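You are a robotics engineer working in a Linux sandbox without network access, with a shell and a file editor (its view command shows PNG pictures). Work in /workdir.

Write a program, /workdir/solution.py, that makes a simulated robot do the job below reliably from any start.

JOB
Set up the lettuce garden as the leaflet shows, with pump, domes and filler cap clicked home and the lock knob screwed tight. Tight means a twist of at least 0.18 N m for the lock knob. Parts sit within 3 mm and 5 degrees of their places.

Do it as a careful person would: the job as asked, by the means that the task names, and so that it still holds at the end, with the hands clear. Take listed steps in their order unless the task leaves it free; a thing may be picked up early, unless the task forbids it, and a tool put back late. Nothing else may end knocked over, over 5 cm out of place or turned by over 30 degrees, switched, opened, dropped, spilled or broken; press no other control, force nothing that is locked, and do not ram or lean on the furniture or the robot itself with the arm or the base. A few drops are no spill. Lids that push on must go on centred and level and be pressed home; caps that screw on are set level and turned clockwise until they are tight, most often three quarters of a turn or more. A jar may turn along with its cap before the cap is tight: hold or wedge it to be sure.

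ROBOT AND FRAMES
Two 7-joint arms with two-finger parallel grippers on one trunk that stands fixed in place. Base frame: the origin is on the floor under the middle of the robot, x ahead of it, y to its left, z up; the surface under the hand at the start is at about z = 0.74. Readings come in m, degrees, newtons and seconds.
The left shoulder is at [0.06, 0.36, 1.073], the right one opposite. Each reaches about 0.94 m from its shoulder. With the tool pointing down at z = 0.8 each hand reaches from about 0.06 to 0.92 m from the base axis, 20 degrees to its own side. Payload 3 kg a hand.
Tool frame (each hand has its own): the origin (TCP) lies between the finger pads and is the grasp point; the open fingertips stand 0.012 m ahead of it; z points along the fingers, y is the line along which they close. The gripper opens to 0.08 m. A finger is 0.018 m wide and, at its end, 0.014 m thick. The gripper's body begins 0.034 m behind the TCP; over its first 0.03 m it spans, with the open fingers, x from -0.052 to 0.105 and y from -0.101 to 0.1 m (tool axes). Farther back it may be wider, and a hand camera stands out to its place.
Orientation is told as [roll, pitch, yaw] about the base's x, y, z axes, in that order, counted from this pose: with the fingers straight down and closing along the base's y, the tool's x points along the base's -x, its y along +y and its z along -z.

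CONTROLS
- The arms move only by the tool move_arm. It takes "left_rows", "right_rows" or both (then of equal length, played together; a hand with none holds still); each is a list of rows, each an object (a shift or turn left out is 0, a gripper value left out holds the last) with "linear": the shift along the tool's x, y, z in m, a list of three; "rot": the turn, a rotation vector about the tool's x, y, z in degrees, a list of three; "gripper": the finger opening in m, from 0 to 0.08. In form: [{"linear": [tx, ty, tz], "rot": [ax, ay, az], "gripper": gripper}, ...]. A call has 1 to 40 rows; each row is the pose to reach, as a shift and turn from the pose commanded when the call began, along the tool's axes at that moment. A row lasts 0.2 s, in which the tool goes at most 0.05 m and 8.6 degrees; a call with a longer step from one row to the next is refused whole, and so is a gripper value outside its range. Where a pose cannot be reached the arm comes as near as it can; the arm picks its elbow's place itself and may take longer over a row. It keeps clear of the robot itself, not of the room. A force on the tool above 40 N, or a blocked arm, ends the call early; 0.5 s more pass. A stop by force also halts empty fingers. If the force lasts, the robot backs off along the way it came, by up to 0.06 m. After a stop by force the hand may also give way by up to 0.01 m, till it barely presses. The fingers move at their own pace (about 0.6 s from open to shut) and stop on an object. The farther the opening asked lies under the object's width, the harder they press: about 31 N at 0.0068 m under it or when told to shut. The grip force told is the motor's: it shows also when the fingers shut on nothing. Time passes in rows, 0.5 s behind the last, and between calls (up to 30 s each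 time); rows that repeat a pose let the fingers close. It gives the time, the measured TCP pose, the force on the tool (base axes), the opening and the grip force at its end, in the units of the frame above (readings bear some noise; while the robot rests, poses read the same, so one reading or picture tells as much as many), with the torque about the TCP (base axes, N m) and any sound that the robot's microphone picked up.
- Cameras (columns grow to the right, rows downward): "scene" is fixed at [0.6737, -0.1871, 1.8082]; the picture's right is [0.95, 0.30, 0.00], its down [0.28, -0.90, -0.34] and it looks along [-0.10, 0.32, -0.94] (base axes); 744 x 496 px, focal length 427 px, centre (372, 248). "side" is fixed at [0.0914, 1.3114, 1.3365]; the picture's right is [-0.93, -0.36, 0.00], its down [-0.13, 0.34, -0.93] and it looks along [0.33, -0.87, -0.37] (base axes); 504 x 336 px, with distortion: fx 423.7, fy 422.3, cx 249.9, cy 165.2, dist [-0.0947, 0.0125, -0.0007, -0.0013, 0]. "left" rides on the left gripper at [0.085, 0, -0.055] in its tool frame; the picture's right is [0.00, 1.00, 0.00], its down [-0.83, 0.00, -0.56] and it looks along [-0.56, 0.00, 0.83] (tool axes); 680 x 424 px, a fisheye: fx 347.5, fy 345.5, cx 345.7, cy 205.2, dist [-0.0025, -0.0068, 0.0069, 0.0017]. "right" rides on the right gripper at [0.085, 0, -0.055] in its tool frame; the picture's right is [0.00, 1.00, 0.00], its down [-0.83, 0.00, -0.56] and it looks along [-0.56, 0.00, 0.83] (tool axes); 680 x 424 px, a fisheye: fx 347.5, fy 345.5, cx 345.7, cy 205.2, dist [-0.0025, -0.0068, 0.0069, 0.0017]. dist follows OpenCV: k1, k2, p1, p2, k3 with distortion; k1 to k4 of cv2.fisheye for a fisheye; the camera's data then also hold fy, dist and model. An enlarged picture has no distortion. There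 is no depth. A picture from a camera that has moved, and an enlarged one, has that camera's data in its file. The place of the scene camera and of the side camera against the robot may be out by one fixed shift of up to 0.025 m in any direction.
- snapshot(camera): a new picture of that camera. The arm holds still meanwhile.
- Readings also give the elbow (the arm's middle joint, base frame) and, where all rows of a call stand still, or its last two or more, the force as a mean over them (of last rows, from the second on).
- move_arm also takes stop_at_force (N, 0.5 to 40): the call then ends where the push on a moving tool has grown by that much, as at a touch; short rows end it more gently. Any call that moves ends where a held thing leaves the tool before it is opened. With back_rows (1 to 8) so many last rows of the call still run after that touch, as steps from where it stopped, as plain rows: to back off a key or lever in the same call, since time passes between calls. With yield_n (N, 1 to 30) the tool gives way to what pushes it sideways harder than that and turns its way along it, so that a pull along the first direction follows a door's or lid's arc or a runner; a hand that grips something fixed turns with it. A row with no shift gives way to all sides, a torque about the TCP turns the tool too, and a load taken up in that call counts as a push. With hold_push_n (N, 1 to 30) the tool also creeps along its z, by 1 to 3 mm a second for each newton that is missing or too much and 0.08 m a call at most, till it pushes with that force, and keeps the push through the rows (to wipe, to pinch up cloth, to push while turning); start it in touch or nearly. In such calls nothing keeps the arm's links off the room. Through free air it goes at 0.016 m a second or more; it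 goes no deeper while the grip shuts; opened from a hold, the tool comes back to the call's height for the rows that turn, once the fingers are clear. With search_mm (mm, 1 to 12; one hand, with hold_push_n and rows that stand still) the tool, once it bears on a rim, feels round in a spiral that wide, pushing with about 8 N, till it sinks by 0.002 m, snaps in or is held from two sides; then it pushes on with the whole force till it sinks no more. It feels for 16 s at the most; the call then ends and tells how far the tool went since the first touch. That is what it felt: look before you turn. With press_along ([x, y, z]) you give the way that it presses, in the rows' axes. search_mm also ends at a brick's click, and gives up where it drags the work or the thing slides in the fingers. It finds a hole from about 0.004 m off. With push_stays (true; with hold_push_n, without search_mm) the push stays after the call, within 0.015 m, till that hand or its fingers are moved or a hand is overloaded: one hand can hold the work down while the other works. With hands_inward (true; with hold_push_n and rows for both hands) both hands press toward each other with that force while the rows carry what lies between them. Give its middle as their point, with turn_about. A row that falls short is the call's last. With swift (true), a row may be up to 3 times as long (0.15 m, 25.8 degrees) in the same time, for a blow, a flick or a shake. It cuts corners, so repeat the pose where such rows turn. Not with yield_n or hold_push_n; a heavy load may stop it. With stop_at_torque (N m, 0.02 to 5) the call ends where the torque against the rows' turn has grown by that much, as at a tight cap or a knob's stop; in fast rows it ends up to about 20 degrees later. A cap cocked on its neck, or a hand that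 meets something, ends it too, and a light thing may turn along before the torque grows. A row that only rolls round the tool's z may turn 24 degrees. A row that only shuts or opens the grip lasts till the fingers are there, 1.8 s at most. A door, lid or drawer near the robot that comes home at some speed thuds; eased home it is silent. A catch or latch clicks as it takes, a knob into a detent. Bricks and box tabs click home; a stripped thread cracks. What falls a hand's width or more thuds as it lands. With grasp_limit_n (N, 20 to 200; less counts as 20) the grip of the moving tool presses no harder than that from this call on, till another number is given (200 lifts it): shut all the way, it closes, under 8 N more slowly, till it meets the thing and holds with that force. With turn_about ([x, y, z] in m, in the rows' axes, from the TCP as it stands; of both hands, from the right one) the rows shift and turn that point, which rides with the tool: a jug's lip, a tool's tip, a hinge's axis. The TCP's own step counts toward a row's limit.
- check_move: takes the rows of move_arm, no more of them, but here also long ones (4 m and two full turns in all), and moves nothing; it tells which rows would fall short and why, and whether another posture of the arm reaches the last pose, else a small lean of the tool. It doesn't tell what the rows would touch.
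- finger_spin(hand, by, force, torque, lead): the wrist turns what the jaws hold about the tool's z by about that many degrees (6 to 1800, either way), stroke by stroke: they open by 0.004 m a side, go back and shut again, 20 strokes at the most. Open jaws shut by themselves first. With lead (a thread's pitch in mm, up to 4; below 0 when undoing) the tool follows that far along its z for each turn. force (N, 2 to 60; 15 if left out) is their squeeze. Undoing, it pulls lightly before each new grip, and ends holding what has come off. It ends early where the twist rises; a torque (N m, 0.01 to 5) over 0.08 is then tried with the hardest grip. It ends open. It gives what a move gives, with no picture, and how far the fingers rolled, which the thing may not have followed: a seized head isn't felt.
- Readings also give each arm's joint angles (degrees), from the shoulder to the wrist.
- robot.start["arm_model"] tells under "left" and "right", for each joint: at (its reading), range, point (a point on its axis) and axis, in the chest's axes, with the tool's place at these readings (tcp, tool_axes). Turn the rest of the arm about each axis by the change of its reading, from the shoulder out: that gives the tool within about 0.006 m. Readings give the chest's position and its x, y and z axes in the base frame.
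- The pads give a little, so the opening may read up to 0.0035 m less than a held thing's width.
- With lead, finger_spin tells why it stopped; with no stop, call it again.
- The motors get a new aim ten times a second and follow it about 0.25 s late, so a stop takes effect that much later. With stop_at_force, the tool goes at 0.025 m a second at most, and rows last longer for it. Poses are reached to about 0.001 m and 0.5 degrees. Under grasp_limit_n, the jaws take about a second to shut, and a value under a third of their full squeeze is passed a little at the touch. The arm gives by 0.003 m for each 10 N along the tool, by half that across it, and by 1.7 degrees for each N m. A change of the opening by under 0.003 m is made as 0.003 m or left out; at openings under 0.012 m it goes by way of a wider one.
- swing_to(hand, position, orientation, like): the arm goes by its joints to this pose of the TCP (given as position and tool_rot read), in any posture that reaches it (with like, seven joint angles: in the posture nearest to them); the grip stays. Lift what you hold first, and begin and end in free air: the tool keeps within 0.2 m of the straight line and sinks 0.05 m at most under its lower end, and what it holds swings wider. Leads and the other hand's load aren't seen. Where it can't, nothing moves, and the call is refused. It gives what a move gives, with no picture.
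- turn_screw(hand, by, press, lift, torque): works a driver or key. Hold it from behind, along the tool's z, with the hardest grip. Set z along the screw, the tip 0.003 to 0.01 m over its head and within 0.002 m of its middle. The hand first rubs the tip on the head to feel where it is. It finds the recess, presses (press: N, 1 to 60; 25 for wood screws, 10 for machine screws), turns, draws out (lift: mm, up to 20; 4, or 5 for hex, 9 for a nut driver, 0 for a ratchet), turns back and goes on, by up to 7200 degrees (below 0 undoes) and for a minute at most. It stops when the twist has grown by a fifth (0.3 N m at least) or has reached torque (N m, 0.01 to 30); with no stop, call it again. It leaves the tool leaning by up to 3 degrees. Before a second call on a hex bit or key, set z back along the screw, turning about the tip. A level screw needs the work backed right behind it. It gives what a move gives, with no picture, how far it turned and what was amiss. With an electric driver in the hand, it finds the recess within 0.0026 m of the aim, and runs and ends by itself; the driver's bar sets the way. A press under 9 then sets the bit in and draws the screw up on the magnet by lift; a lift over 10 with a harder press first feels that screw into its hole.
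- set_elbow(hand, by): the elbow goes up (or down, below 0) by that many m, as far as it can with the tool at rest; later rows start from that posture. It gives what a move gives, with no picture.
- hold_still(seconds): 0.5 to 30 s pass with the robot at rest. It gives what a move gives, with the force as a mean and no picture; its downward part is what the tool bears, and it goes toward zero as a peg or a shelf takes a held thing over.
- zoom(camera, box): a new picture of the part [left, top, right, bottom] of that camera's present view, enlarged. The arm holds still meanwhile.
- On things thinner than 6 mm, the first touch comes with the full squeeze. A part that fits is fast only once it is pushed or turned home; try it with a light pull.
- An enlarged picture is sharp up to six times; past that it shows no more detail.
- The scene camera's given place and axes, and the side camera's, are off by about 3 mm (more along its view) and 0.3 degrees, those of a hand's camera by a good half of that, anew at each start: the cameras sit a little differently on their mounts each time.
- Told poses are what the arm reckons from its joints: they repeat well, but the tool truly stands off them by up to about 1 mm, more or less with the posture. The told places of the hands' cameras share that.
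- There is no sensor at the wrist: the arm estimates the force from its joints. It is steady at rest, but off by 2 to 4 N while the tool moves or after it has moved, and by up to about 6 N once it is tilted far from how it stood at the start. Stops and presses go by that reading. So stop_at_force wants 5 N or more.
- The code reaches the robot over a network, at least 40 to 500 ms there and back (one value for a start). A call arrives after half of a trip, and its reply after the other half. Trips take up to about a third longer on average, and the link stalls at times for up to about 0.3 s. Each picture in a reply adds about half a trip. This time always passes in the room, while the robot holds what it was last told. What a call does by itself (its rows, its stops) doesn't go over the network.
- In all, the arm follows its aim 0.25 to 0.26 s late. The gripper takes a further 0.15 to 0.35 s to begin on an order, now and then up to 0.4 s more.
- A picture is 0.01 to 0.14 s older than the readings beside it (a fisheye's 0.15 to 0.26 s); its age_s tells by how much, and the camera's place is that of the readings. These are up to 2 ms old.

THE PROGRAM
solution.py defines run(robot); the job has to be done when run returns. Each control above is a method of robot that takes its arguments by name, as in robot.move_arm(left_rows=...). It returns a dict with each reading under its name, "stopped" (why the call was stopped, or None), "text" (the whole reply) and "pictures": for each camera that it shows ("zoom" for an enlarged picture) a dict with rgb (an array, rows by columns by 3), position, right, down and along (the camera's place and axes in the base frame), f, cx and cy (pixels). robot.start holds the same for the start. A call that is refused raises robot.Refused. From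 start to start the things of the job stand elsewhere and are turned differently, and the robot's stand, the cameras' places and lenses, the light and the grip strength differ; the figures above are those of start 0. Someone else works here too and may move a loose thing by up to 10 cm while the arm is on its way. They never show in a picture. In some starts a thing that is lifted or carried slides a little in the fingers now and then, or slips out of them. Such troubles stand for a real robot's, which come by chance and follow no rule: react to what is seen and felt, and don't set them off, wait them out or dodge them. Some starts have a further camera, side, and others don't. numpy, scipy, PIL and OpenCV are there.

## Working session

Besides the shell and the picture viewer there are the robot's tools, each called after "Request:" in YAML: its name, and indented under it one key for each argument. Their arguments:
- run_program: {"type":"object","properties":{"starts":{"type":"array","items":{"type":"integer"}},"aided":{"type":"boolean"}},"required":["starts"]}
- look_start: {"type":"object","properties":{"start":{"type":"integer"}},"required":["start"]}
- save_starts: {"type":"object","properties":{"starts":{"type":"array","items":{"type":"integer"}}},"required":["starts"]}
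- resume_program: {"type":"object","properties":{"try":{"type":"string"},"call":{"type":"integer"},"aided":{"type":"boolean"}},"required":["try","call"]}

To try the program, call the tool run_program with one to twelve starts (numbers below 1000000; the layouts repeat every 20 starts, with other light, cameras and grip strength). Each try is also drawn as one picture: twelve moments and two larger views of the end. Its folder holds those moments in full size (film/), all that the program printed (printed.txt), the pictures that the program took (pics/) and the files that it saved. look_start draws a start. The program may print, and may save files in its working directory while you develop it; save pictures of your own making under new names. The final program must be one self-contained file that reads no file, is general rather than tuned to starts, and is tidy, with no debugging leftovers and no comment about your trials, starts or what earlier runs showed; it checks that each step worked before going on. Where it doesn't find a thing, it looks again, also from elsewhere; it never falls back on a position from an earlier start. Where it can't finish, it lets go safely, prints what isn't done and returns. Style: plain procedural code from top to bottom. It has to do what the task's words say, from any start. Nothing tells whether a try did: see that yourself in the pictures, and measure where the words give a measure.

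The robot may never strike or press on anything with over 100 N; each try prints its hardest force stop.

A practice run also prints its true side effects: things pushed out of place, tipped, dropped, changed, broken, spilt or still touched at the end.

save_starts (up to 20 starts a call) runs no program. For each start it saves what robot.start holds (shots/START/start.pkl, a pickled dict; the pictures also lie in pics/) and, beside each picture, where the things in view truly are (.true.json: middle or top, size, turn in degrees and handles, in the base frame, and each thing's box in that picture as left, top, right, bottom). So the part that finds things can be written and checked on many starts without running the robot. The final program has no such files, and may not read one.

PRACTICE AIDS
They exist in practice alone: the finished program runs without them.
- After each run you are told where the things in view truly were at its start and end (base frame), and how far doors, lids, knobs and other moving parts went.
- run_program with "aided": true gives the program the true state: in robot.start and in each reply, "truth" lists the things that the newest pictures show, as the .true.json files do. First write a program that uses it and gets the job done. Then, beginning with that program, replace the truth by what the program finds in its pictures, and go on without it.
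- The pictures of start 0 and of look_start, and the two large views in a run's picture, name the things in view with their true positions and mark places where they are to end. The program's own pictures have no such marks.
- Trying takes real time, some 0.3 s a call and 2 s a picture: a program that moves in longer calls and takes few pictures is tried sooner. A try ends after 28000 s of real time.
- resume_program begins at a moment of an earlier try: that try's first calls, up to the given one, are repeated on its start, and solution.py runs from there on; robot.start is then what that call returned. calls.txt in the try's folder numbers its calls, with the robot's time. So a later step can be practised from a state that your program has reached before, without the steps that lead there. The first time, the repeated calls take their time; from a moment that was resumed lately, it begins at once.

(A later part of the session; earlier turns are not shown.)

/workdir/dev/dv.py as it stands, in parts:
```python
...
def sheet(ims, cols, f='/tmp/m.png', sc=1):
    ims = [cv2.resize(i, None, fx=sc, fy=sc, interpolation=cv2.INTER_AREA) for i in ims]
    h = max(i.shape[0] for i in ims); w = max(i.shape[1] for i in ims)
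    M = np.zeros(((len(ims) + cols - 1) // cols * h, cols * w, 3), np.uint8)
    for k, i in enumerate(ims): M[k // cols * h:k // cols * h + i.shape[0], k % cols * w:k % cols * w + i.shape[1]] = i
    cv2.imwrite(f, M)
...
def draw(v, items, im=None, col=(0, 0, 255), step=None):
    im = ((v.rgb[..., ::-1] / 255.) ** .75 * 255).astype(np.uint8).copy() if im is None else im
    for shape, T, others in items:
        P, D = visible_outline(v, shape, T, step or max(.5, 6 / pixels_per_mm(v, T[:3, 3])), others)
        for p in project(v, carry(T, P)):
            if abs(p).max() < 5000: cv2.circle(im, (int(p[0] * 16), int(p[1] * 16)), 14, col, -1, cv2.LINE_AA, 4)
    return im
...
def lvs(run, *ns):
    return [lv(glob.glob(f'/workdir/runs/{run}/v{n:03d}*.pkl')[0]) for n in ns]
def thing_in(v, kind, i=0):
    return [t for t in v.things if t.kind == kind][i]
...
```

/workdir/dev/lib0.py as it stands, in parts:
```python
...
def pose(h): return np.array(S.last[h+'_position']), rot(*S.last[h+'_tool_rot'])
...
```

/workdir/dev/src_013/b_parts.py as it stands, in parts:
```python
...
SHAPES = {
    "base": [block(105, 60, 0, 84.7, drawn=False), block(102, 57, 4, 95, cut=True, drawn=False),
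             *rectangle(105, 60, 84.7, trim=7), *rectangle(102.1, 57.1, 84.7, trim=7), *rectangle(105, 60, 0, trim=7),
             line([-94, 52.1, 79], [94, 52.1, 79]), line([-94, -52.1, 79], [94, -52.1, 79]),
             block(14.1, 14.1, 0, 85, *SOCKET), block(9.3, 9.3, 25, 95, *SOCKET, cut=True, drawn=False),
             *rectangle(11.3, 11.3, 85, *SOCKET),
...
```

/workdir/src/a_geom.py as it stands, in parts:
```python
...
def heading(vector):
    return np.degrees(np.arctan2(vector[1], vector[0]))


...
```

```bash
cd /workdir; grep -v '^   \.' runs/018_start60/log.txt | cut -c1-170
```

```text
#46 v12 survey {} base:0.75 deck:0.91 hood:0.96 post:0.70 cap:0.86 gauge:0.70 knob:0.81 pump:0.84 basket:0.80 basket:0.79 basket:0.78 basket:0.70 plug:0.70 plug:0.64 plug
#46 v12 way pump hand=left yaw=135 lean=0 turn=0 effort=47.1
#67 v17 calibrated left 0.816 [ 2.67 -0.31 -2.11] err [1.  0.2 0.3] yaw -0 tilt 0
#71 v18 sight pump 0.853 0.409 [-2.72 -4.   -0.17] err [ 0.4 -0.7 -0.3] yaw -1 tilt 0
#75 v19 again pump 0.831 [-0.24 -0.25 -0.48] err [ 0.1 -1.  -0.7] yaw -0 tilt 0
#77 v19 gripped pump 0.0076 [-0.44 -0.52  0.53]
#83 v20 hold kept pump 0.92 0.921 [ 0.05  0.4  -0.54] [ 0.01  0.18 -0.11] err [ 0.6  0.2 -0.3] yaw 0 tilt 0
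#87 v22 host base 0.44 [-3.48 -0.66  0.6 ] 0.13 err [0.2 1.9 0.6] yaw -1 tilt 0
#87 v22 TROUBLE pump the base is not where it was
#99 v24 seek base 2 0.786 [-3.04 -1.    1.1 ] err [ 0.7  1.6 -0.7] yaw -0 tilt 0
#105 v25 hold kept pump 0.92 0.919 [ 0.09  0.05 -0.11] [ 0.1  -0.04  0.02] err [0.4 0.4 0.8] yaw -0 tilt 0
#109 v27 host base 0.636 [-0.33 -1.47  0.91] 0.13 err [0.4 0.1 0.9] yaw -1 tilt 0
#112 v27 entry pump  [ 0.43 -0.33  3.7 ]
#113 v27 press pump 25 [0.63 0.07 0.1 ] heard: snap
#119 v29 placed pump 0.729 [ 0.29  0.07 -0.14] 0.247 err [ 0.3 -0.4 -0.1] yaw -1 tilt 0
#119 v29 way deck hand=left yaw=270 lean=0 turn=0 effort=26
#124 v30 sight deck 0.816 0.816 [-0.21 -0.08 -0.05] err [0.8 0.1 0.3] yaw -0 tilt 0
#128 v31 again deck 0.693 [-0.24 -0.51  0.25] err [ 0.5 -0.4  0.5] yaw -0 tilt 0
#130 v31 gripped deck 0.0435 [-0.63  0.63  0.98]
#135 v32 hold kept deck 0.903 0.907 [ 0.11  0.3  -1.04] [-0.32 -0.11  0.33] err [ 0.2 -1.1  1.2] yaw -0 tilt 0
#137 v33 host base 0.73 [ 0.46 -0.7   0.38] 0.00382 err [ 0.8 -0.6  0.4] yaw -1 tilt 0
#140 v33 entry deck  [ 0.12 -0.3   0.58]
#141 v33 press deck 8 [ 0.32 -0.4   0.08] 
#147 v35 placed deck 0.789 [ 0.76 -0.06  0.45] 0.0963 err [-0.2 -0.1  0.4] yaw -1 tilt 0
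#147 v35 way cap hand=right yaw=15 lean=0 turn=90 effort=49.3
#169 v40 calibrated right 0.714 [-1.75 -0.29 -1.11] err [0.7 0.7 1.8] yaw 0 tilt 0
#173 v41 sight cap 0.772 0.772 [ 0.95 -0.73  1.68] err -
#177 v42 again cap 0.771 [ 0.04  0.07 -0.15] err -
#179 v42 gripped cap 0.0167 [0.4  0.12 0.4 ]
#185 v43 hold kept cap 0.914 0.914 [-0.06  0.64 -0.15] [0.01 1.57 0.  ] err -
#189 v45 host deck 0.943 [-0.03  0.5   1.5 ] 0.071 err [0.6 1.2 1.5] yaw 0 tilt 0
#192 v45 entry cap  [-0.22  0.14  1.68]
#193 v45 press cap 22 [-0.02  0.74  0.28] heard: snap
#199 v47 placed cap 0.722 [-0.24  0.48  0.56] 0.697 err -
#199 v47 way gauge hand=left yaw=0 lean=0 turn=75 effort=27.4
#206 v48 sight gauge 0.86 0.86 [-2.3  -1.78 -0.47] err [ 1.   0.2 -0.5] yaw 0 tilt 0
#210 v49 again gauge 0.747 [-0.1  -0.02  0.31] err [ 0.9  0.2 -0.2] yaw 0 tilt 0
#212 v49 gripped gauge 0.0132 [ 0.48 -0.1   0.38]
#217 v50 hold kept gauge 0.823 0.855 [ 0.2   0.39 -0.39] [ 0.42 -0.79  0.  ] err [ 2.1 -0.1 -0.3] yaw 0 tilt 0
#221 v52 host deck 0.831 [-0.2   0.07  0.48] 0.185 err [0.4 0.3 0.5] yaw -1 tilt 0
#224 v52 entry gauge  [-0.22 -0.52 49.45]
#225 v52 slide gauge  [0.48 0.18 1.45]
#226 v52 press gauge 6 [ 1.28 -0.02 -0.25] 
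#232 v54 placed gauge 0.86 [ 0.79 -0.13 -0.23] 0.236 err [-0.9 -0.5  0.4] yaw 0 tilt 0
#232 v54 way basket hand=left yaw=315 lean=0 turn=-225 effort=40.6
#236 v55 sight basket 0.812 0.812 [-3.27 -2.16  0.46] err [0.8 0.3 0.3] yaw 0 tilt 0
#240 v56 again basket 0.739 [-0.05  0.19  0.25] err [0.7 0.5 0.5] yaw 0 tilt 0
#242 v56 gripped basket 0.0367 [-0.24  0.21  0.05]
#247 v57 hold kept basket 0.851 0.85 [0.03 0.44 0.07] [ 0.09 -0.39 -0.  ] err [ 0.5 -0.1  0.6] yaw 0 tilt 0
#251 v59 host deck 0.939 [-0.78 -0.3   0.9 ] 0.0289 err [-0.3  0.   0.9] yaw -1 tilt 0
#254 v59 entry basket  [ 0.56  0.24 33.88]
#255 v59 slide basket  [-0.24 -0.36  0.68]
#256 v59 press basket 6 [ 0.06 -0.36 -0.42] 
#262 v61 placed basket 0.635 [ 1.12 -0.47 -0.87] 0.483 err [0.  0.2 0.9] yaw 0 tilt 0
#262 v61 way basket hand=left yaw=315 lean=0 turn=-225 effort=40.6
#266 v62 sight basket 0.802 0.802 [-4.16 -2.22  0.45] err [1.1 0.7 0.4] yaw 0 tilt 0
#270 v63 again basket 0.837 [-0.17  0.19  0.36] err [0.9 0.9 0.7] yaw 0 tilt 0
#272 v63 gripped basket 0.0367 [0.26 0.44 0.09]
#278 v64 hold kept basket 0.822 0.822 [-0.18  0.42 -0.01] [-0.16  0.05  0.  ] err [-0.   0.8  1.1] yaw 0 tilt 1
#282 v66 host deck 0.928 [0.27 0.35 0.62] 0.00993 err [-0.1  0.3  0.6] yaw -1 tilt 0
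#285 v66 entry basket  [-0.36  0.45 34.  ]
#286 v66 slide basket  [ 0.14 -0.25  1.8 ]
#287 v66 press basket 6 [ 0.54 -0.45 -0.  ] 
#293 v68 placed basket 0.783 [ 1.41 -0.38 -0.28] 0.462 err [0.1 0.6 0.6] yaw 0 tilt 0
#293 v68 way basket hand=left yaw=45 lean=0 turn=45 effort=46.3
#297 v69 sight basket 0.784 0.784 [-3.42 -2.27  0.67] err [-0.1  0.4  0.6] yaw 0 tilt 0
#301 v70 again basket 0.815 [ 0.17  0.19 -0.14] err [0.1 0.6 0.4] yaw 0 tilt 0
#303 v70 gripped basket 0.0367 [-0.21  0.34  0.39]
#309 v71 hold kept basket 0.845 0.845 [ 0.43  0.42 -0.4 ] [ 0.37  0.11 -0.  ] err [0.7 0.3 0.3] yaw 0 tilt 0
#313 v73 host deck 0.558 [ 1.38 -0.79  1.29] 0.0364 err [ 1.3 -0.4  1.3] yaw -2 tilt 0
#316 v73 entry basket  [ 0.11 -0.28 34.53]
#317 v73 slide basket  [0.21 0.02 0.73]
#318 v73 press basket 6 [ 0.31 -0.28 -0.87] 
#324 v75 placed basket 0.8 [ 0.87  0.09 -0.59] 0.151 err [-0.9 -0.3  1.3] yaw 0 tilt 0
#324 v75 way basket hand=left yaw=0 lean=0 turn=90 effort=44.9
#328 v76 sight basket 0.78 0.78 [-4.03 -1.3   0.53] err [0.2 0.8 0.3] yaw 0 tilt 0
#332 v77 again basket 0.661 [ 0.02 -0.06  0.09] err [0.2 0.8 0.4] yaw 0 tilt 0
#334 v77 gripped basket 0.037 [ 0.17 -0.03  0.38]
#340 v78 hold kept basket 0.848 0.848 [0.01 0.37 0.55] [0.08 0.36 0.  ] err [-0.4 -0.3  1.3] yaw 0 tilt 0
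#344 v80 host deck 0.699 [-1.06  0.58  0.68] 0.0204 err [0.2 0.1 0.7] yaw -1 tilt 0
#347 v80 entry basket  [ 0.03 -0.01 34.41]
#348 v80 slide basket  [0.23 0.29 0.81]
#349 v80 press basket 6 [ 0.83 -0.01  0.01] 
#355 v82 placed basket 0.799 [1.06 0.03 0.08] 0.154 err [-1.1 -0.   0.7] yaw 0 tilt 0
#355 v82 way plug hand=left yaw=0 lean=0 turn=90 effort=65.5
#359 v83 sight plug 0.655 0.623 [-4.03 -0.76  0.77] err [-0.2  0.7  0.7] yaw 0 tilt 0
#363 v84 again plug 0.55 [ 0.16 -0.05 -0.59] err [-0.   0.6  0.1] yaw 0 tilt 0
#365 v84 gripped plug 0.0211 [ 0.83 -0.73  0.16]
#370 v85 hold kept plug 0.698 0.715 [0.43 0.46 0.08] [ 0.58 -1.45  0.  ] err [1.  0.1 0.9] yaw 0 tilt 1
#372 v86 host basket 0.845 [ 0.17 -0.67  0.48] 0.0294 err [ 0.7 -0.3  0.5] yaw 0 tilt 0
#375 v86 entry plug  [-0.42 -0.25 45.3 ]
#376 v86 slide plug  [0.28 0.35 6.  ]
#382 v88 placed plug 0.387 [ 1.23  0.54 -0.87] 0.126 err [-0.3 -0.3  0.5] yaw 0 tilt 0
#382 v88 way plug hand=left yaw=45 lean=0 turn=60 effort=66.2
#386 v89 sight plug 0.666 0.581 [-4.01 -4.23  0.73] err [-0.1 -0.2  0.7] yaw 0 tilt 0
#390 v90 again plug 0.464 [ 0.11  0.18 -0.22] err [ 0.  -0.   0.5] yaw 0 tilt 0
#392 v90 gripped plug 0.0208 [-0.09  0.03  0.  ]
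#397 v91 hold kept plug 0.774 0.798 [ 0.35  0.23 -0.75] [-0.02 -0.26 -0.  ] err [-0.7  0.2  1.2] yaw 0 tilt 0
#399 v92 host basket 0.852 [0.43 0.33 0.4 ] 0.0298 err [0.9 0.1 0.4] yaw 0 tilt 0
#402 v92 entry plug  [-0.4   0.35 44.45]
#403 v92 slide plug  [-0.2  -0.45  5.45]
#409 v94 placed plug 0.453 [ 0.94  0.47 -1.08] 0.424 err [-0.1  0.1  0.4] yaw 0 tilt 0
#409 v94 way plug hand=left yaw=45 lean=0 turn=60 effort=72
#413 v95 sight plug 0.671 0.663 [-3.81 -1.96  0.76] err [-0.1 -0.   0.8] yaw 0 tilt 0
#417 v96 again plug 0.528 [-0.09 -0.03 -0.09] err [-0.1 -0.1  0.7] yaw 0 tilt 0
#419 v96 gripped plug 0.0208 [0.14 0.03 0.23]
#425 v97 hold kept plug 0.729 0.734 [ 0.91  0.32 -0.08] [ 0.31 -1.22  0.  ] err [-0.2 -0.2  1.4] yaw 0 tilt 0
#427 v98 host basket 0.804 [ 0.24 -0.12  0.59] 0.029 err [ 0.  -0.6  0.6] yaw 0 tilt 0
#430 v98 entry plug  [-0.14  0.4  44.57]
#431 v98 slide plug  [ 0.46 -0.6   6.27]
#437 v100 placed plug 0.45 [ 0.4  -0.05 -0.93] 0.395 err [0.  0.4 0.6] yaw 0 tilt 0
#437 v100 way plug hand=left yaw=0 lean=0 turn=90 effort=71.7
#441 v101 sight plug 0.645 0.645 [-4.62 -0.91  0.59] err [-0.1  0.9  0.6] yaw 0 tilt 0
#445 v102 again plug 0.579 [ 0.12 -0.01 -0.21] err [0.  0.9 0.3] yaw 0 tilt 0
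#447 v102 gripped plug 0.0213 [0.75 0.33 0.15]
#453 v103 hold kept plug 0.763 0.767 [ 0.16  0.45 -0.1 ] [ 0.3  -1.11  0.  ] err [0.5 0.  0.2] yaw 0 tilt 1
#455 v104 host basket 0.781 [0.31 0.4  0.51] 0.0222 err [ 0.1 -0.1  0.5] yaw 0 tilt 0
#458 v104 entry plug  [ 0.25 -0.75 45.65]
#459 v104 slide plug  [0.35 0.25 5.05]
#465 v106 placed plug 0.382 [ 1.44  0.42 -0.98] 0.111 err [ 0.1 -0.1  0.5] yaw 0 tilt 0
#465 v106 way dome hand=left yaw=0 lean=0 turn=90 effort=37.4
#469 v107 sight dome 0.85 0.511 [-3.96 -4.25 -2.81] err [0.2 0.1 1.1] yaw 0 tilt 0
#473 v108 again dome 0.534 [ 0.2  -0.01 -0.4 ] err [0.4 0.  0.7] yaw 0 tilt 0
#475 v108 gripped dome 0.0348 [-0.87  0.09  0.07]
#481 v109 hold kept dome 0.762 0.798 [ 0.41  0.39 -0.35] [-0.11  0.25 -0.  ] err [-0.5 -0.   1.1] yaw 0 tilt 0
#483 v110 host basket 0.804 [-1.14 -0.52  0.39] 0.00967 err [ 0.6 -0.2  0.4] yaw 0 tilt 0
#486 v110 entry dome  [ 0.37 -0.13  1.79]
#487 v110 press dome 20 [ 0.57 -0.23  0.39] heard: snap
#493 v112 placed dome 0.65 [ 0.61 -0.19  0.22] 0.175 err [-0.4  0.8  0.4] yaw 0 tilt 0
#493 v112 way dome hand=left yaw=300 lean=0 turn=-225 effort=39.4
#497 v113 sight dome 0.774 0.477 [ 0.79 -2.34  0.91] err [ 0.4 -0.2  0.9] yaw 0 tilt 0
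#501 v114 again dome 0.722 [-0.02  0.08  0.01] err [ 0.3 -0.1  0.9] yaw 0 tilt 0
#503 v114 gripped dome 0.0351 [ 0.02 -0.17 -0.34]
#509 v115 hold kept dome 0.78 0.687 [ 0.38  0.42 -0.2 ] [ 0.09  0.43 -0.  ] err [-0.1 -0.1  1.1] yaw 0 tilt 0
#511 v116 host basket 0.682 [0.63 0.28 0.38] 0.0124 err [0.9 0.1 0.4] yaw 0 tilt 0
#514 v116 entry dome  [ 0.24 -0.33  1.66]
#515 v116 press dome 20 [ 1.04 -0.63 -1.34] heard: snap
#521 v118 placed dome 0.821 [-0.04 -0.5   0.53] 0.124 err [-0.1  0.1  0.4] yaw 0 tilt 0
#521 v118 way dome hand=right yaw=60 lean=0 turn=30 effort=37.9
#528 v119 sight dome 0.623 0.419 [0.6729, -1.0447, 1.2351] err -
#532 v120 again dome 0.462 [-0.02 -0.    0.11] err -
#534 v120 gripped dome 0.0351 [0.77 0.37 0.39]
#540 v121 hold kept dome 0.832 0.841 [-0.33  0.65 -0.48] [0.09 0.62 0.  ] err -
#542 v122 host basket 0.817 [1.44 0.31 1.24] 0.0146 err [1.3 0.9 1.2] yaw 0 tilt 0
#545 v122 entry dome  [-0.4   0.19  1.86]
#546 v122 press dome 20 [ 0.3   0.69 -0.34] heard: snap
#552 v124 placed dome 0.881 [-0.36 -0.75  0.25] 0.408 err -
#552 v124 way dome hand=right yaw=0 lean=0 turn=90 effort=36.9
#556 v125 sight dome 0.589 0.369 [ 1.1  -1.54  1.86] err -
#560 v126 again dome 0.518 [ 0.13  0.1  -0.16] err -
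#562 v126 gripped dome 0.0359 [ 0.07 -0.08 -0.47]
#568 v127 hold kept dome 0.747 0.679 [ 0.24  0.66 -0.14] [ 0.66  0.84 -0.  ] err -
#570 v128 host basket 0.685 [0.04 0.42 1.1 ] 0.00397 err [1.1 0.4 1.1] yaw 0 tilt 0
#573 v128 entry dome  [-0.16  0.02  1.91]
#574 v128 press dome 20 [0.64 1.22 0.41] heard: snap
#580 v130 placed dome 0.693 [-0.53 -0.64  1.04] 0.208 err -
#580 v130 way post hand=right yaw=180 lean=12 turn=90 effort=46.3
#585 v131 sight post 0.668 0.668 [ 0.55 -2.24 -0.02] err [ 0.6 -0.8  0. ] yaw 2 tilt 0
#589 v132 again post 0.723 [-0.07  0.59  2.06] err [ 0.5 -0.2  2.1] yaw 1 tilt 0
#591 v132 gripped post 0.0175 [-0.13  0.13  0.42]
#597 v133 hold kept post 0.799 0.796 [0.09 0.64 0.11] [0.16 0.01 0.06] err [0.6 0.2 1.6] yaw 0 tilt 0
#601 v135 host base 0.662 [-3.52 -1.48  0.28] 0.119 err [-0.1 -0.4  0.3] yaw 0 tilt 0
#604 v135 entry post  [ 0.46 -0.08 53.84]
#605 v135 slide post  [-0.04  0.32  2.04]
#606 v135 press post 10 [0.06 0.22 1.94] 
#612 v137 placed post 0.745 [0.36 0.21 2.36] 0.267 err [-0.4 -0.   0.1] yaw 0 tilt 0
#612 v137 way hood hand=left yaw=90 lean=0 turn=0 effort=33.1
#619 v138 sight hood 0.951 0.951 [-0.09 -2.01  1.23] err [ 1.1 -0.8  1.1] yaw -0 tilt 0
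#623 v139 again hood 0.84 [-0.1   0.04  0.38] err [ 1.  -0.7  1.5] yaw -0 tilt 0
#625 v139 gripped hood 0.0216 [-0.6  -0.27 -0.81]
#627 v139 TROUBLE hood the left arm was stopped: stopped in row 4 (left hand): the held thing left the tool; the commanded pose is now the measured one
#641 v141 seek hood 2 0.932 [73.08  4.35  0.54] err [2.3 1.3 0.5] yaw -0 tilt 0
#641 v141 way hood hand=left yaw=90 lean=0 turn=0 effort=33
#647 v142 sight hood 0.946 0.946 [-1.38 -2.02  0.6 ] err [ 0.9 -0.7  1.1] yaw -1 tilt 0
#651 v143 again hood 0.886 [-0.07 -0.1   0.25] err [ 0.8 -0.8  1.4] yaw -1 tilt 0
#653 v143 gripped hood 0.0216 [0.19 0.32 0.41]
#658 v144 hold kept hood 0.9 0.895 [ 0.34  0.27 -0.18] [-0.23  0.19  0.14] err [ 0.4 -0.2  2.7] yaw -0 tilt 1
#660 v145 host post 0.784 [1.18 0.   0.07] 0.186 err [ 0.8 -0.   0.1] yaw -0 tilt 0
#663 v145 entry hood  [ 0.07  0.03 24.61]
#664 v145 slide hood  [0.37 0.23 1.31]
#665 v145 press hood 8 [ 0.07 -0.27  0.41] 
#671 v147 placed hood 0.74 [ 0.66 -0.65  1.92] 3.51 err [2.2 0.7 7.1] yaw -0 tilt 3
#671 v147 way knob hand=right yaw=0 lean=0 turn=0 effort=22.4
#678 v148 sight knob 0.465 0.465 [ 1.06 -1.98  0.26] err -
#682 v149 again knob 0.432 [-1.11  0.54  1.38] err -
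#684 v149 gripped knob 0.0289 [0.87 0.19 0.27]
#689 v150 hold kept knob 0.626 0.645 [ 0.05  0.4  -0.15] [-0.39 -0.92  0.  ] err -
#693 v150 way knob hand=left yaw=0 lean=0 turn=90 effort=34.3
#700 v151 sight knob 0.478 0.478 [-1.5  -0.64  0.47] err -
#704 v152 again knob 0.455 [ 1.42 -0.32 -1.51] err -
#706 v152 gripped knob 0.0289 [-0.64  0.49 -0.3 ]
#711 v153 hold kept knob 0.623 0.487 [ 0.83  0.02 -0.56] [-0.64 -0.85 -0.  ] err -
#715 v155 host hood 0.858 [-1.63  0.47  1.41] 3.42 err [1.2 0.5 8.4] yaw -1 tilt 3
#718 v155 entry knob  [-0.27 -0.13  0.  ]
#719 v155 press knob 5 [-0.17 -0.33 -0.1 ] 
#720 v155 spin 1.12e+03 [0.6463, 0.1602, 1.0113] None
#721 v155 spin 2.02e+03 [0.6464, 0.1593, 1.0098] None
#722 v155 spin 2.16e+03 [0.6484, 0.1605, 1.0095] the twist at the wrist rose to the torque asked for
#723 v155 spin 2.16e+03 [0.6492, 0.1602, 1.0095] the twist at the wrist rose to the torque asked for
#728 v157 placed knob 0.502 [ 1.94 -1.19  1.02] 2.48 err -
#733 v157 real 1.01e+03 calls 733
```

```bash
cd /workdir; grep -v '^   \.' runs/018_start66/log.txt | cut -c1-190
```

```text
#46 v12 survey {} base:0.78 deck:0.93 hood:0.97 post:0.63 cap:0.85 gauge:0.66 knob:0.84 pump:0.87 basket:0.84 basket:0.84 basket:0.82 basket:0.80 plug:0.74 plug:0.69 plug:0.67 plug:0.64 dome
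#46 v12 way pump hand=left yaw=315 lean=0 turn=0 effort=49.7
#67 v17 calibrated left 0.824 [-1.13  0.82 -2.06] err [-0.5  1.3 -0.2] yaw 0 tilt 0
#71 v18 sight pump 0.88 0.88 [ 2.24  3.68 -1.16] err [ 0.2  1.8 -1.2] yaw 0 tilt 0
#75 v19 again pump 0.861 [-0.18 -0.09  0.55] err [ 0.1  1.7 -0.7] yaw 0 tilt 0
#77 v19 gripped pump 0.0076 [ 0.09  0.27 -0.33]
#83 v20 hold kept pump 0.907 0.908 [ 0.05 -0.09 -0.19] [-0.02  0.23 -0.33] err [ 0.6  1.1 -0.5] yaw 0 tilt 0
#87 v22 host base 0.616 [-0.94  2.37  0.02] 0.0209 err [0.7 0.8 0. ] yaw 0 tilt 0
#90 v22 entry pump  [0.03 0.1  4.09]
#91 v22 press pump 25 [ 0.73 -0.2   0.49] heard: snap
#97 v24 placed pump 0.776 [0.13 0.11 0.26] 0.423 err [-0.1  0.7 -1. ] yaw 0 tilt 0
#97 v24 way deck hand=left yaw=270 lean=0 turn=0 effort=29.4
#102 v25 sight deck 0.836 0.836 [0.43 0.01 0.01] err [-0.1  1.3 -0.1] yaw 0 tilt 0
#106 v26 again deck 0.842 [-0.21 -0.04  0.21] err [-0.3  1.2  0.1] yaw 0 tilt 0
#108 v26 gripped deck 0.0437 [-0.43 -0.32  0.34]
#110 v26 TROUBLE deck the left arm was stopped: stopped in row 7 (left hand): the held thing left the tool; the commanded pose is now the measured one
#122 v28 seek deck 2 0.907 [-0.81  1.17  5.57] err [-0.2  0.9 -0.4] yaw -0 tilt 0
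#122 v28 way deck hand=left yaw=270 lean=0 turn=0 effort=29.4
#126 v29 sight deck 0.837 0.837 [-0.03 -0.07  0.17] err [-0.2  0.8 -0.3] yaw -0 tilt 0
#130 v30 again deck 0.84 [0.1  0.06 0.29] err [-0.1  0.9  0. ] yaw -0 tilt 0
#132 v30 gripped deck 0.0437 [ 0.05 -0.15  0.37]
#137 v31 hold kept deck 0.887 0.891 [ 0.35 -0.12 -0.11] [ 0.28  0.02 -0.08] err [0.2 0.7 0.8] yaw 0 tilt 0
#139 v32 host base 0.768 [-0.58  0.38 -0.27] 0.0115 err [ 0.1  1.2 -0.3] yaw 0 tilt 0
#142 v32 entry deck STOPPED [-0.14  0.04  3.3 ]
#143 v32 press deck 8 [0.66 0.04 3.2 ] 
#149 v34 placed deck 0.28 [-0.55  1.13  1.38] 0.205 err [ 0.3  0.1 -0.3] yaw 0 tilt 3
#149 v34 way cap hand=right yaw=15 lean=0 turn=315 effort=42.3
#171 v39 calibrated right 0.803 [ 0.39  0.23 -2.45] err [ 0.5 -0.1  3.5] yaw 0 tilt 3
#175 v40 sight cap 0.797 0.797 [0.32 1.35 0.67] err -
#179 v41 again cap 0.776 [-0.35 -0.07  0.66] err -
#181 v41 gripped cap 0.0168 [-0.4  -0.5  -0.28]
#187 v42 hold kept cap 0.905 0.906 [-0.28  0.22  0.24] [-0.14  1.52  0.  ] err -
#191 v44 host deck 0.287 [1.2716, 0.6132, 0.7015] 0.00749 err [1.7 0.5 0.7] yaw 0 tilt 3
#191 v44 TROUBLE cap the deck is not where it was
#203 v46 seek deck 2 0.707 [-0.09  0.85 -0.05] err [0.4 0.8 3.4] yaw 0 tilt 3
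#209 v47 hold kept cap 0.889 0.889 [0.03 0.02 0.  ] [-0.12  0.07  0.  ] err -
#213 v49 host deck 0.295 [0.9977, -0.082, 0.7421] 0.0219 err [1.4 0.7 0.7] yaw 0 tilt 3
#213 v49 TROUBLE cap the deck is not where it was
#225 v51 seek deck 2 0.692 [-0.21  0.45 -0.16] err [0.2 1.2 3.2] yaw -0 tilt 3
#231 v52 hold SLID cap 0.41 0.856 [-0.15  0.    3.7 ] [0.34 0.06 0.01] err -
#235 v54 host deck 0.277 [ 1.48 -0.75  0.61] 0.0205 err [1.6 0.5 0.6] yaw -0 tilt 3
#235 v54 TROUBLE cap the deck is not where it was
#241 v55 hold kept cap 0.851 0.851 [-0.01 -0.01  0.  ] [ 0.11 -0.02 -0.  ] err -
#256 v57 seek deck 2 0.731 [ 0.41 -0.42 -0.02] err [0.6 0.8 3.2] yaw 0 tilt 3
#256 v57 way cap hand=right yaw=15 lean=0 turn=315 effort=42.4
#262 v58 sight cap 0.0146 0.00292 [ 3.76 -7.57 -0.02] err -
#262 v58 TROUBLE cap the cap is not where it was
#273 v60 seek cap 2 0.818 [-29.93  48.07  -1.28] err -
#273 v60 way cap hand=right yaw=90 lean=0 turn=-30 effort=78.4
#277 v61 sight cap 0.818 0.818 [ 0.16 -0.    1.1 ] err -
#281 v62 again cap 0.785 [-0.02 -0.1   0.13] err -
#283 v62 gripped cap 0.0167 [-0.66 -0.44  0.55]
#289 v63 hold kept cap 0.9 0.899 [-0.34  0.25  0.31] [-0.03  0.91 -0.  ] err -
#293 v65 host deck 0.364 [-0.24  0.23  0.38] 0.00362 err [0.3 1.  0.4] yaw 0 tilt 3
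#293 v65 TROUBLE cap the deck is not where it was
#305 v67 seek deck 2 0.724 [-0.17  0.12 -0.09] err [0.4 0.9 3.1] yaw 0 tilt 3
#311 v68 hold kept cap 0.877 0.886 [0.28 0.03 0.36] [ 0.01  0.1  -0.  ] err -
#315 v70 host deck 0.351 [-0.05 -0.09  0.3 ] 0.0117 err [0.3 0.8 0.3] yaw 0 tilt 3
#315 v70 TROUBLE cap the deck is not where it was
#327 v72 seek deck 2 0.731 [ 0.07  0.53 -0.21] err [0.5 1.4 2.9] yaw -0 tilt 3
#333 v73 hold kept cap 0.887 0.888 [ 0.03 -0.02  0.02] [-0.06  0.06  0.  ] err -
#337 v75 host deck 0.355 [-0.41 -0.36  0.35] 0.0124 err [0.1 1.1 0.3] yaw 0 tilt 3
#337 v75 TROUBLE cap the deck is not where it was
#343 v76 hold kept cap 0.904 0.906 [-0.07  0.02  0.04] [ 0.11  0.03 -0.  ] err -
#350 v76 real 497 calls 350
```

View /workdir/runs/018_start60/film.png

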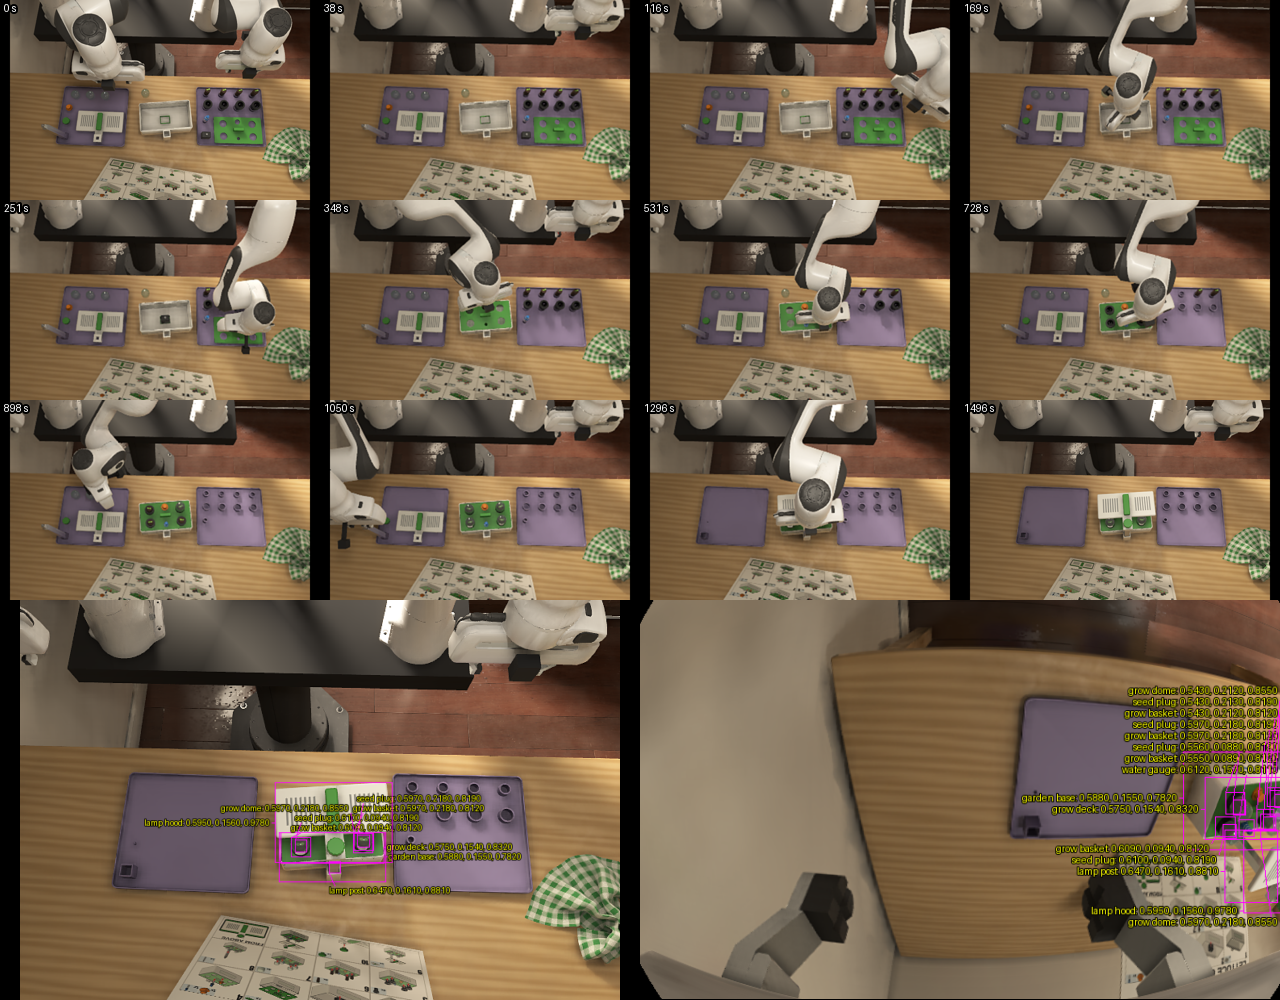

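```bash
cd /workdir; grep -E '^   \.(10[6-9]|11[0-4]|13[0-9]|14[0-9]) ' runs/018_start66/log.txt | sed -E 's/E=.*STOP/STOP/' | cut -c1-330; echo; grep -E '^   \.(62[2-9]|63[0-2]) ' runs/018_start60/log.txt | sed -E 's/E=.*STOP/STOP/' | cut -c1-330
```

```text
   .107 t=204.9 move_arm {'left_rows': 5, 'stop_at_force': 6} p=[0.6121, 0.3659, 0.7664] r=[0.0, -0.1, 179.8] F=[0.3, 0.7, 0.6] M=[0.01, 0.15, 0.06] w=0.0575 g=0.0 STOP=None | 
   .108 t=206.8 move_arm {'left_rows': 1, 'grasp_limit_n': 60} p=[0.6118, 0.3661, 0.7665] r=[0.3, 0.3, 179.8] F=[0.1, 0.4, 0.9] M=[-0.04, 0.08, 0.08] w=0.0437 g=32.8 STOP=None | 
   .109 t=208.5 move_arm {'left_rows': 4} p=[0.6115, 0.3665, 0.7785] r=[0.3, 0.2, 179.8] F=[-0.2, -0.6, -1.9] M=[0.08, 0.07, 0.05] w=0.0437 g=33.0 STOP=None | 
   .110 t=210.7 move_arm {'left_rows': 7} p=[0.6116, 0.3657, 0.9298] r=[0.0, 0.1, 179.9] F=[-0.7, -0.1, -0.2] M=[0.1, -0.02, 0.07] w=0.0 g=25.0 STOP=stopped in row 7 (left hand): the held thing left the tool; the commanded pose is now the measured one | stopped in row 7 (left hand): the held thing left the tool; the commanded po
   .111 t=212.2 move_arm {'left_rows': 1} p=[0.6117, 0.3657, 0.9301] r=[0.0, 0.1, 179.8] F=[-0.1, -0.1, 0.0] M=[0.15, 0.0, -0.01] w=0.014 g=0.2 STOP=None | 
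   .112 t=216.0 move_arm {'left_rows': 11, 'stop_at_force': 20} p=[0.6109, 0.3658, 0.9995] r=[0.0, 0.1, 179.9] F=[0.1, 0.6, -0.1] M=[0.02, 0.12, 0.01] w=0.014 g=0.1 STOP=None | 
   .113 t=217.0 move_arm {'right_rows': 1} p=[0.3796, -0.3797, 1.1301] r=[0.1, -0.1, 0.1] F=[-0.3, -0.1, 1.7] M=[-0.1, -0.09, -0.11] w=0.0799 g=0.0 STOP=None | 
   .114 t=219.2 move_arm {'left_rows': 6} p=[0.6109, 0.3653, 1.1261] r=[0.0, 0.1, 179.9] F=[-0.3, -0.1, -0.1] M=[0.08, -0.02, 0.04] w=0.014 g=0.0 STOP=None | 
   .131 t=253.1 move_arm {'left_rows': 5, 'stop_at_force': 6} p=[0.6108, 0.3667, 0.7664] r=[0.1, -0.2, 179.7] F=[0.3, 0.0, 0.1] M=[0.04, 0.03, 0.04] w=0.0577 g=0.0 STOP=None | 
   .132 t=255.0 move_arm {'left_rows': 1, 'grasp_limit_n': 60} p=[0.6106, 0.3667, 0.7663] r=[0.3, 0.1, 179.7] F=[-1.0, -0.7, 2.3] M=[-0.26, -0.17, -0.03] w=0.0437 g=32.9 STOP=None | 
   .133 t=256.6 move_arm {'left_rows': 4} p=[0.6102, 0.3666, 0.7781] r=[0.3, 0.1, 179.7] F=[0.3, -0.8, -1.9] M=[0.07, 0.04, 0.07] w=0.0437 g=32.7 STOP=None | 
   .134 t=259.0 move_arm {'left_rows': 7} p=[0.6102, 0.3661, 0.9416] r=[0.3, 0.1, 179.7] F=[0.5, 0.0, -1.0] M=[0.0, 0.08, 0.06] w=0.0437 g=32.9 STOP=None | 
   .135 t=263.8 swing_to {'hand': 'left', 'position': [0.6086957655201971, -0.03950260751372635, 0.9413890846298917], 'like': [36.041413676106046, 30.26159344132997, 0.0, 95.25581083408241, 0.0, 54.48259572458763, -22.47143377700621], 'orientation': [0.0, 0.0, -58.51284745311226]} p=[0.6087, -0.0395, 0.9409] r=[-0.1, 0.2, -58.6]
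   .140 t=272.8 move_arm {'left_rows': 8} p=[0.5667, 0.028, 0.8628] r=[0.2, -0.4, -58.7] F=[0.4, 0.4, -0.4] M=[0.06, 0.12, 0.09] w=0.0437 g=32.8 STOP=None | 
   .141 t=274.8 move_arm {'left_rows': 6, 'stop_at_force': 8} p=[0.567, 0.0292, 0.8494] r=[0.6, -0.1, -59.2] F=[1.2, -0.4, 0.2] M=[0.18, 0.22, -0.01] w=0.0437 g=33.0 STOP=None | 
   .142 t=277.4 move_arm {'left_rows': 8, 'stop_at_force': 6} p=[0.5665, 0.0289, 0.8443] r=[0.3, 0.6, -59.2] F=[-0.1, -0.4, 1.0] M=[0.11, 0.1, 0.15] w=0.0437 g=33.0 STOP=stopped in row 8 (left hand): the force on the tool changed by as much as was asked; the commanded pose now lies on the row's line, as far along as the tool got
   .143 t=279.8 move_arm {'left_rows': 8, 'hold_push_n': 8} p=[0.5673, 0.0289, 0.8442] r=[0.3, 0.4, -59.2] F=[-0.1, 0.7, 7.0] M=[-0.05, 0.13, -0.12] w=0.0437 g=33.4 STOP=None | 
   .144 t=281.9 move_arm {'left_rows': 1} p=[0.5672, 0.0289, 0.8442] r=[0.3, 0.5, -59.1] F=[0.3, -0.3, 1.1] M=[0.04, 0.08, 0.09] w=0.0507 g=0.0 STOP=None | 
   .147 t=285.6 move_arm {'left_rows': 5} p=[0.5666, 0.0299, 0.9007] r=[0.3, 0.5, -59.1] F=[1.0, 0.6, -0.6] M=[-0.07, 0.18, 0.05] w=0.0507 g=0.0 STOP=None | 

   .624 t=1123.1 move_arm {'left_rows': 6, 'stop_at_force': 6} p=[0.5913, -0.1258, 0.7706] r=[-0.1, -0.2, -1.2] F=[0.4, 0.2, 0.9] M=[-0.23, 0.09, 0.03] w=0.0356 g=0.0 STOP=None | 
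   .625 t=1124.7 move_arm {'left_rows': 1, 'grasp_limit_n': 60} p=[0.5918, -0.1259, 0.771] r=[0.4, -0.2, -1.2] F=[0.4, 0.7, 0.0] M=[-0.34, 0.15, 0.01] w=0.0216 g=37.8 STOP=None | 
   .626 t=1126.4 move_arm {'left_rows': 4} p=[0.5915, -0.1255, 0.7822] r=[0.4, -0.1, -1.2] F=[0.8, 0.6, -2.9] M=[-0.25, 0.19, -0.15] w=0.0216 g=38.1 STOP=None | 
   .627 t=1128.1 move_arm {'left_rows': 9} p=[0.5914, -0.1249, 0.8909] r=[0.2, 0.1, -1.2] F=[-0.2, 1.2, -0.9] M=[-0.26, 0.05, -0.07] w=0.0 g=29.2 STOP=stopped in row 4 (left hand): the held thing left the tool; the commanded pose is now the measured one | stopped in row 4 (left hand): the held thing left the tool; the commanded 
   .628 t=1129.4 move_arm {'left_rows': 1} p=[0.5913, -0.1249, 0.8906] r=[0.2, 0.1, -1.2] F=[1.5, 0.9, -0.1] M=[-0.24, 0.17, -0.06] w=0.014 g=0.1 STOP=None | 
   .629 t=1133.2 move_arm {'left_rows': 11, 'stop_at_force': 20} p=[0.5914, -0.1245, 0.9611] r=[0.2, 0.1, -1.2] F=[0.5, 1.0, -2.0] M=[-0.17, 0.15, -0.03] w=0.014 g=0.0 STOP=None | 
   .630 t=1134.2 move_arm {'right_rows': 1} p=[0.3805, -0.38, 1.1297] r=[0.1, 0.1, 0.1] F=[-2.3, -0.3, -1.3] M=[-0.07, 0.06, -0.02] w=0.0799 g=0.0 STOP=None | 
   .631 t=1136.6 move_arm {'left_rows': 7} p=[0.5909, -0.1243, 1.1303] r=[0.2, 0.0, -1.2] F=[0.4, 1.0, -1.1] M=[-0.31, 0.0, -0.03] w=0.014 g=0.0 STOP=None | 
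   .632 t=1140.0 swing_to {'hand': 'left', 'position': [0.38, 0.42, 1.13], 'like': [-10.633703921334092, -42.811132692880236, 0.0, 148.37077737614175, 0.0, 74.4403553167385, -10.633703921334078], 'orientation': [0.0, 0.0, 0.0]} p=[0.3794, 0.4204, 1.13] r=[0.2, -0.2, -0.1] F=[1.4, 1.0, 1.1] M=[-0.16, 0.27, -0.05] w=0.014 g=0.1 ST
```

```bash
cd /workdir; cat > /tmp/a.py <<'E'
exec(open('/workdir/dev/dv.py').read())
ims=[]
for v in lvs('018_start66',31,32,33,34):
    b=thing_in(v,'base'); d=thing_in(v,'deck')
    items=[(SHAPES['base'],b.pose,())]
    im=draw(v,items)
    ims.append(cv2.resize(im,(760,760)))
    print(v.name, v.rgb.shape, b.pose[:3,3].round(4).tolist(), heading(b.pose[:,0]), [(t['name'],t['centre'],t['yaw'],t['tilt']) for t in v.truth if 'base' in t['name'] or 'deck' in t['name']])
sheet(ims,2)
E
OMP_NUM_THREADS=1 python /tmp/a.py
```

```text
v031_measure_hold (680, 680, 3) [0.5669, 0.0287, 0.74] 31.487152546887764 [('garden base', [0.559, 0.04, 0.782], 31.0, 0), ('grow deck', [0.608, -0.04, 0.932], 31.0, 0)]
v032_measure_host (680, 680, 3) [0.5669, 0.0287, 0.74] 31.487152546887764 [('garden base', [0.559, 0.04, 0.782], 31.0, 0), ('grow deck', [0.608, -0.04, 0.932], 31.0, 0)]
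v033_inspect (680, 680, 3) [0.5663, 0.0291, 0.7397] 31.062009140526836 [('garden base', [0.559, 0.04, 0.782], 31.0, 0), ('grow deck', [0.566, 0.029, 0.835], 31.0, 3)]
v034_inspect (680, 680, 3) [0.5663, 0.0291, 0.7397] 31.062009140526836 [('garden base', [0.559, 0.04, 0.782], 31.0, 0), ('grow deck', [0.566, 0.029, 0.835], 31.0, 3)]
```

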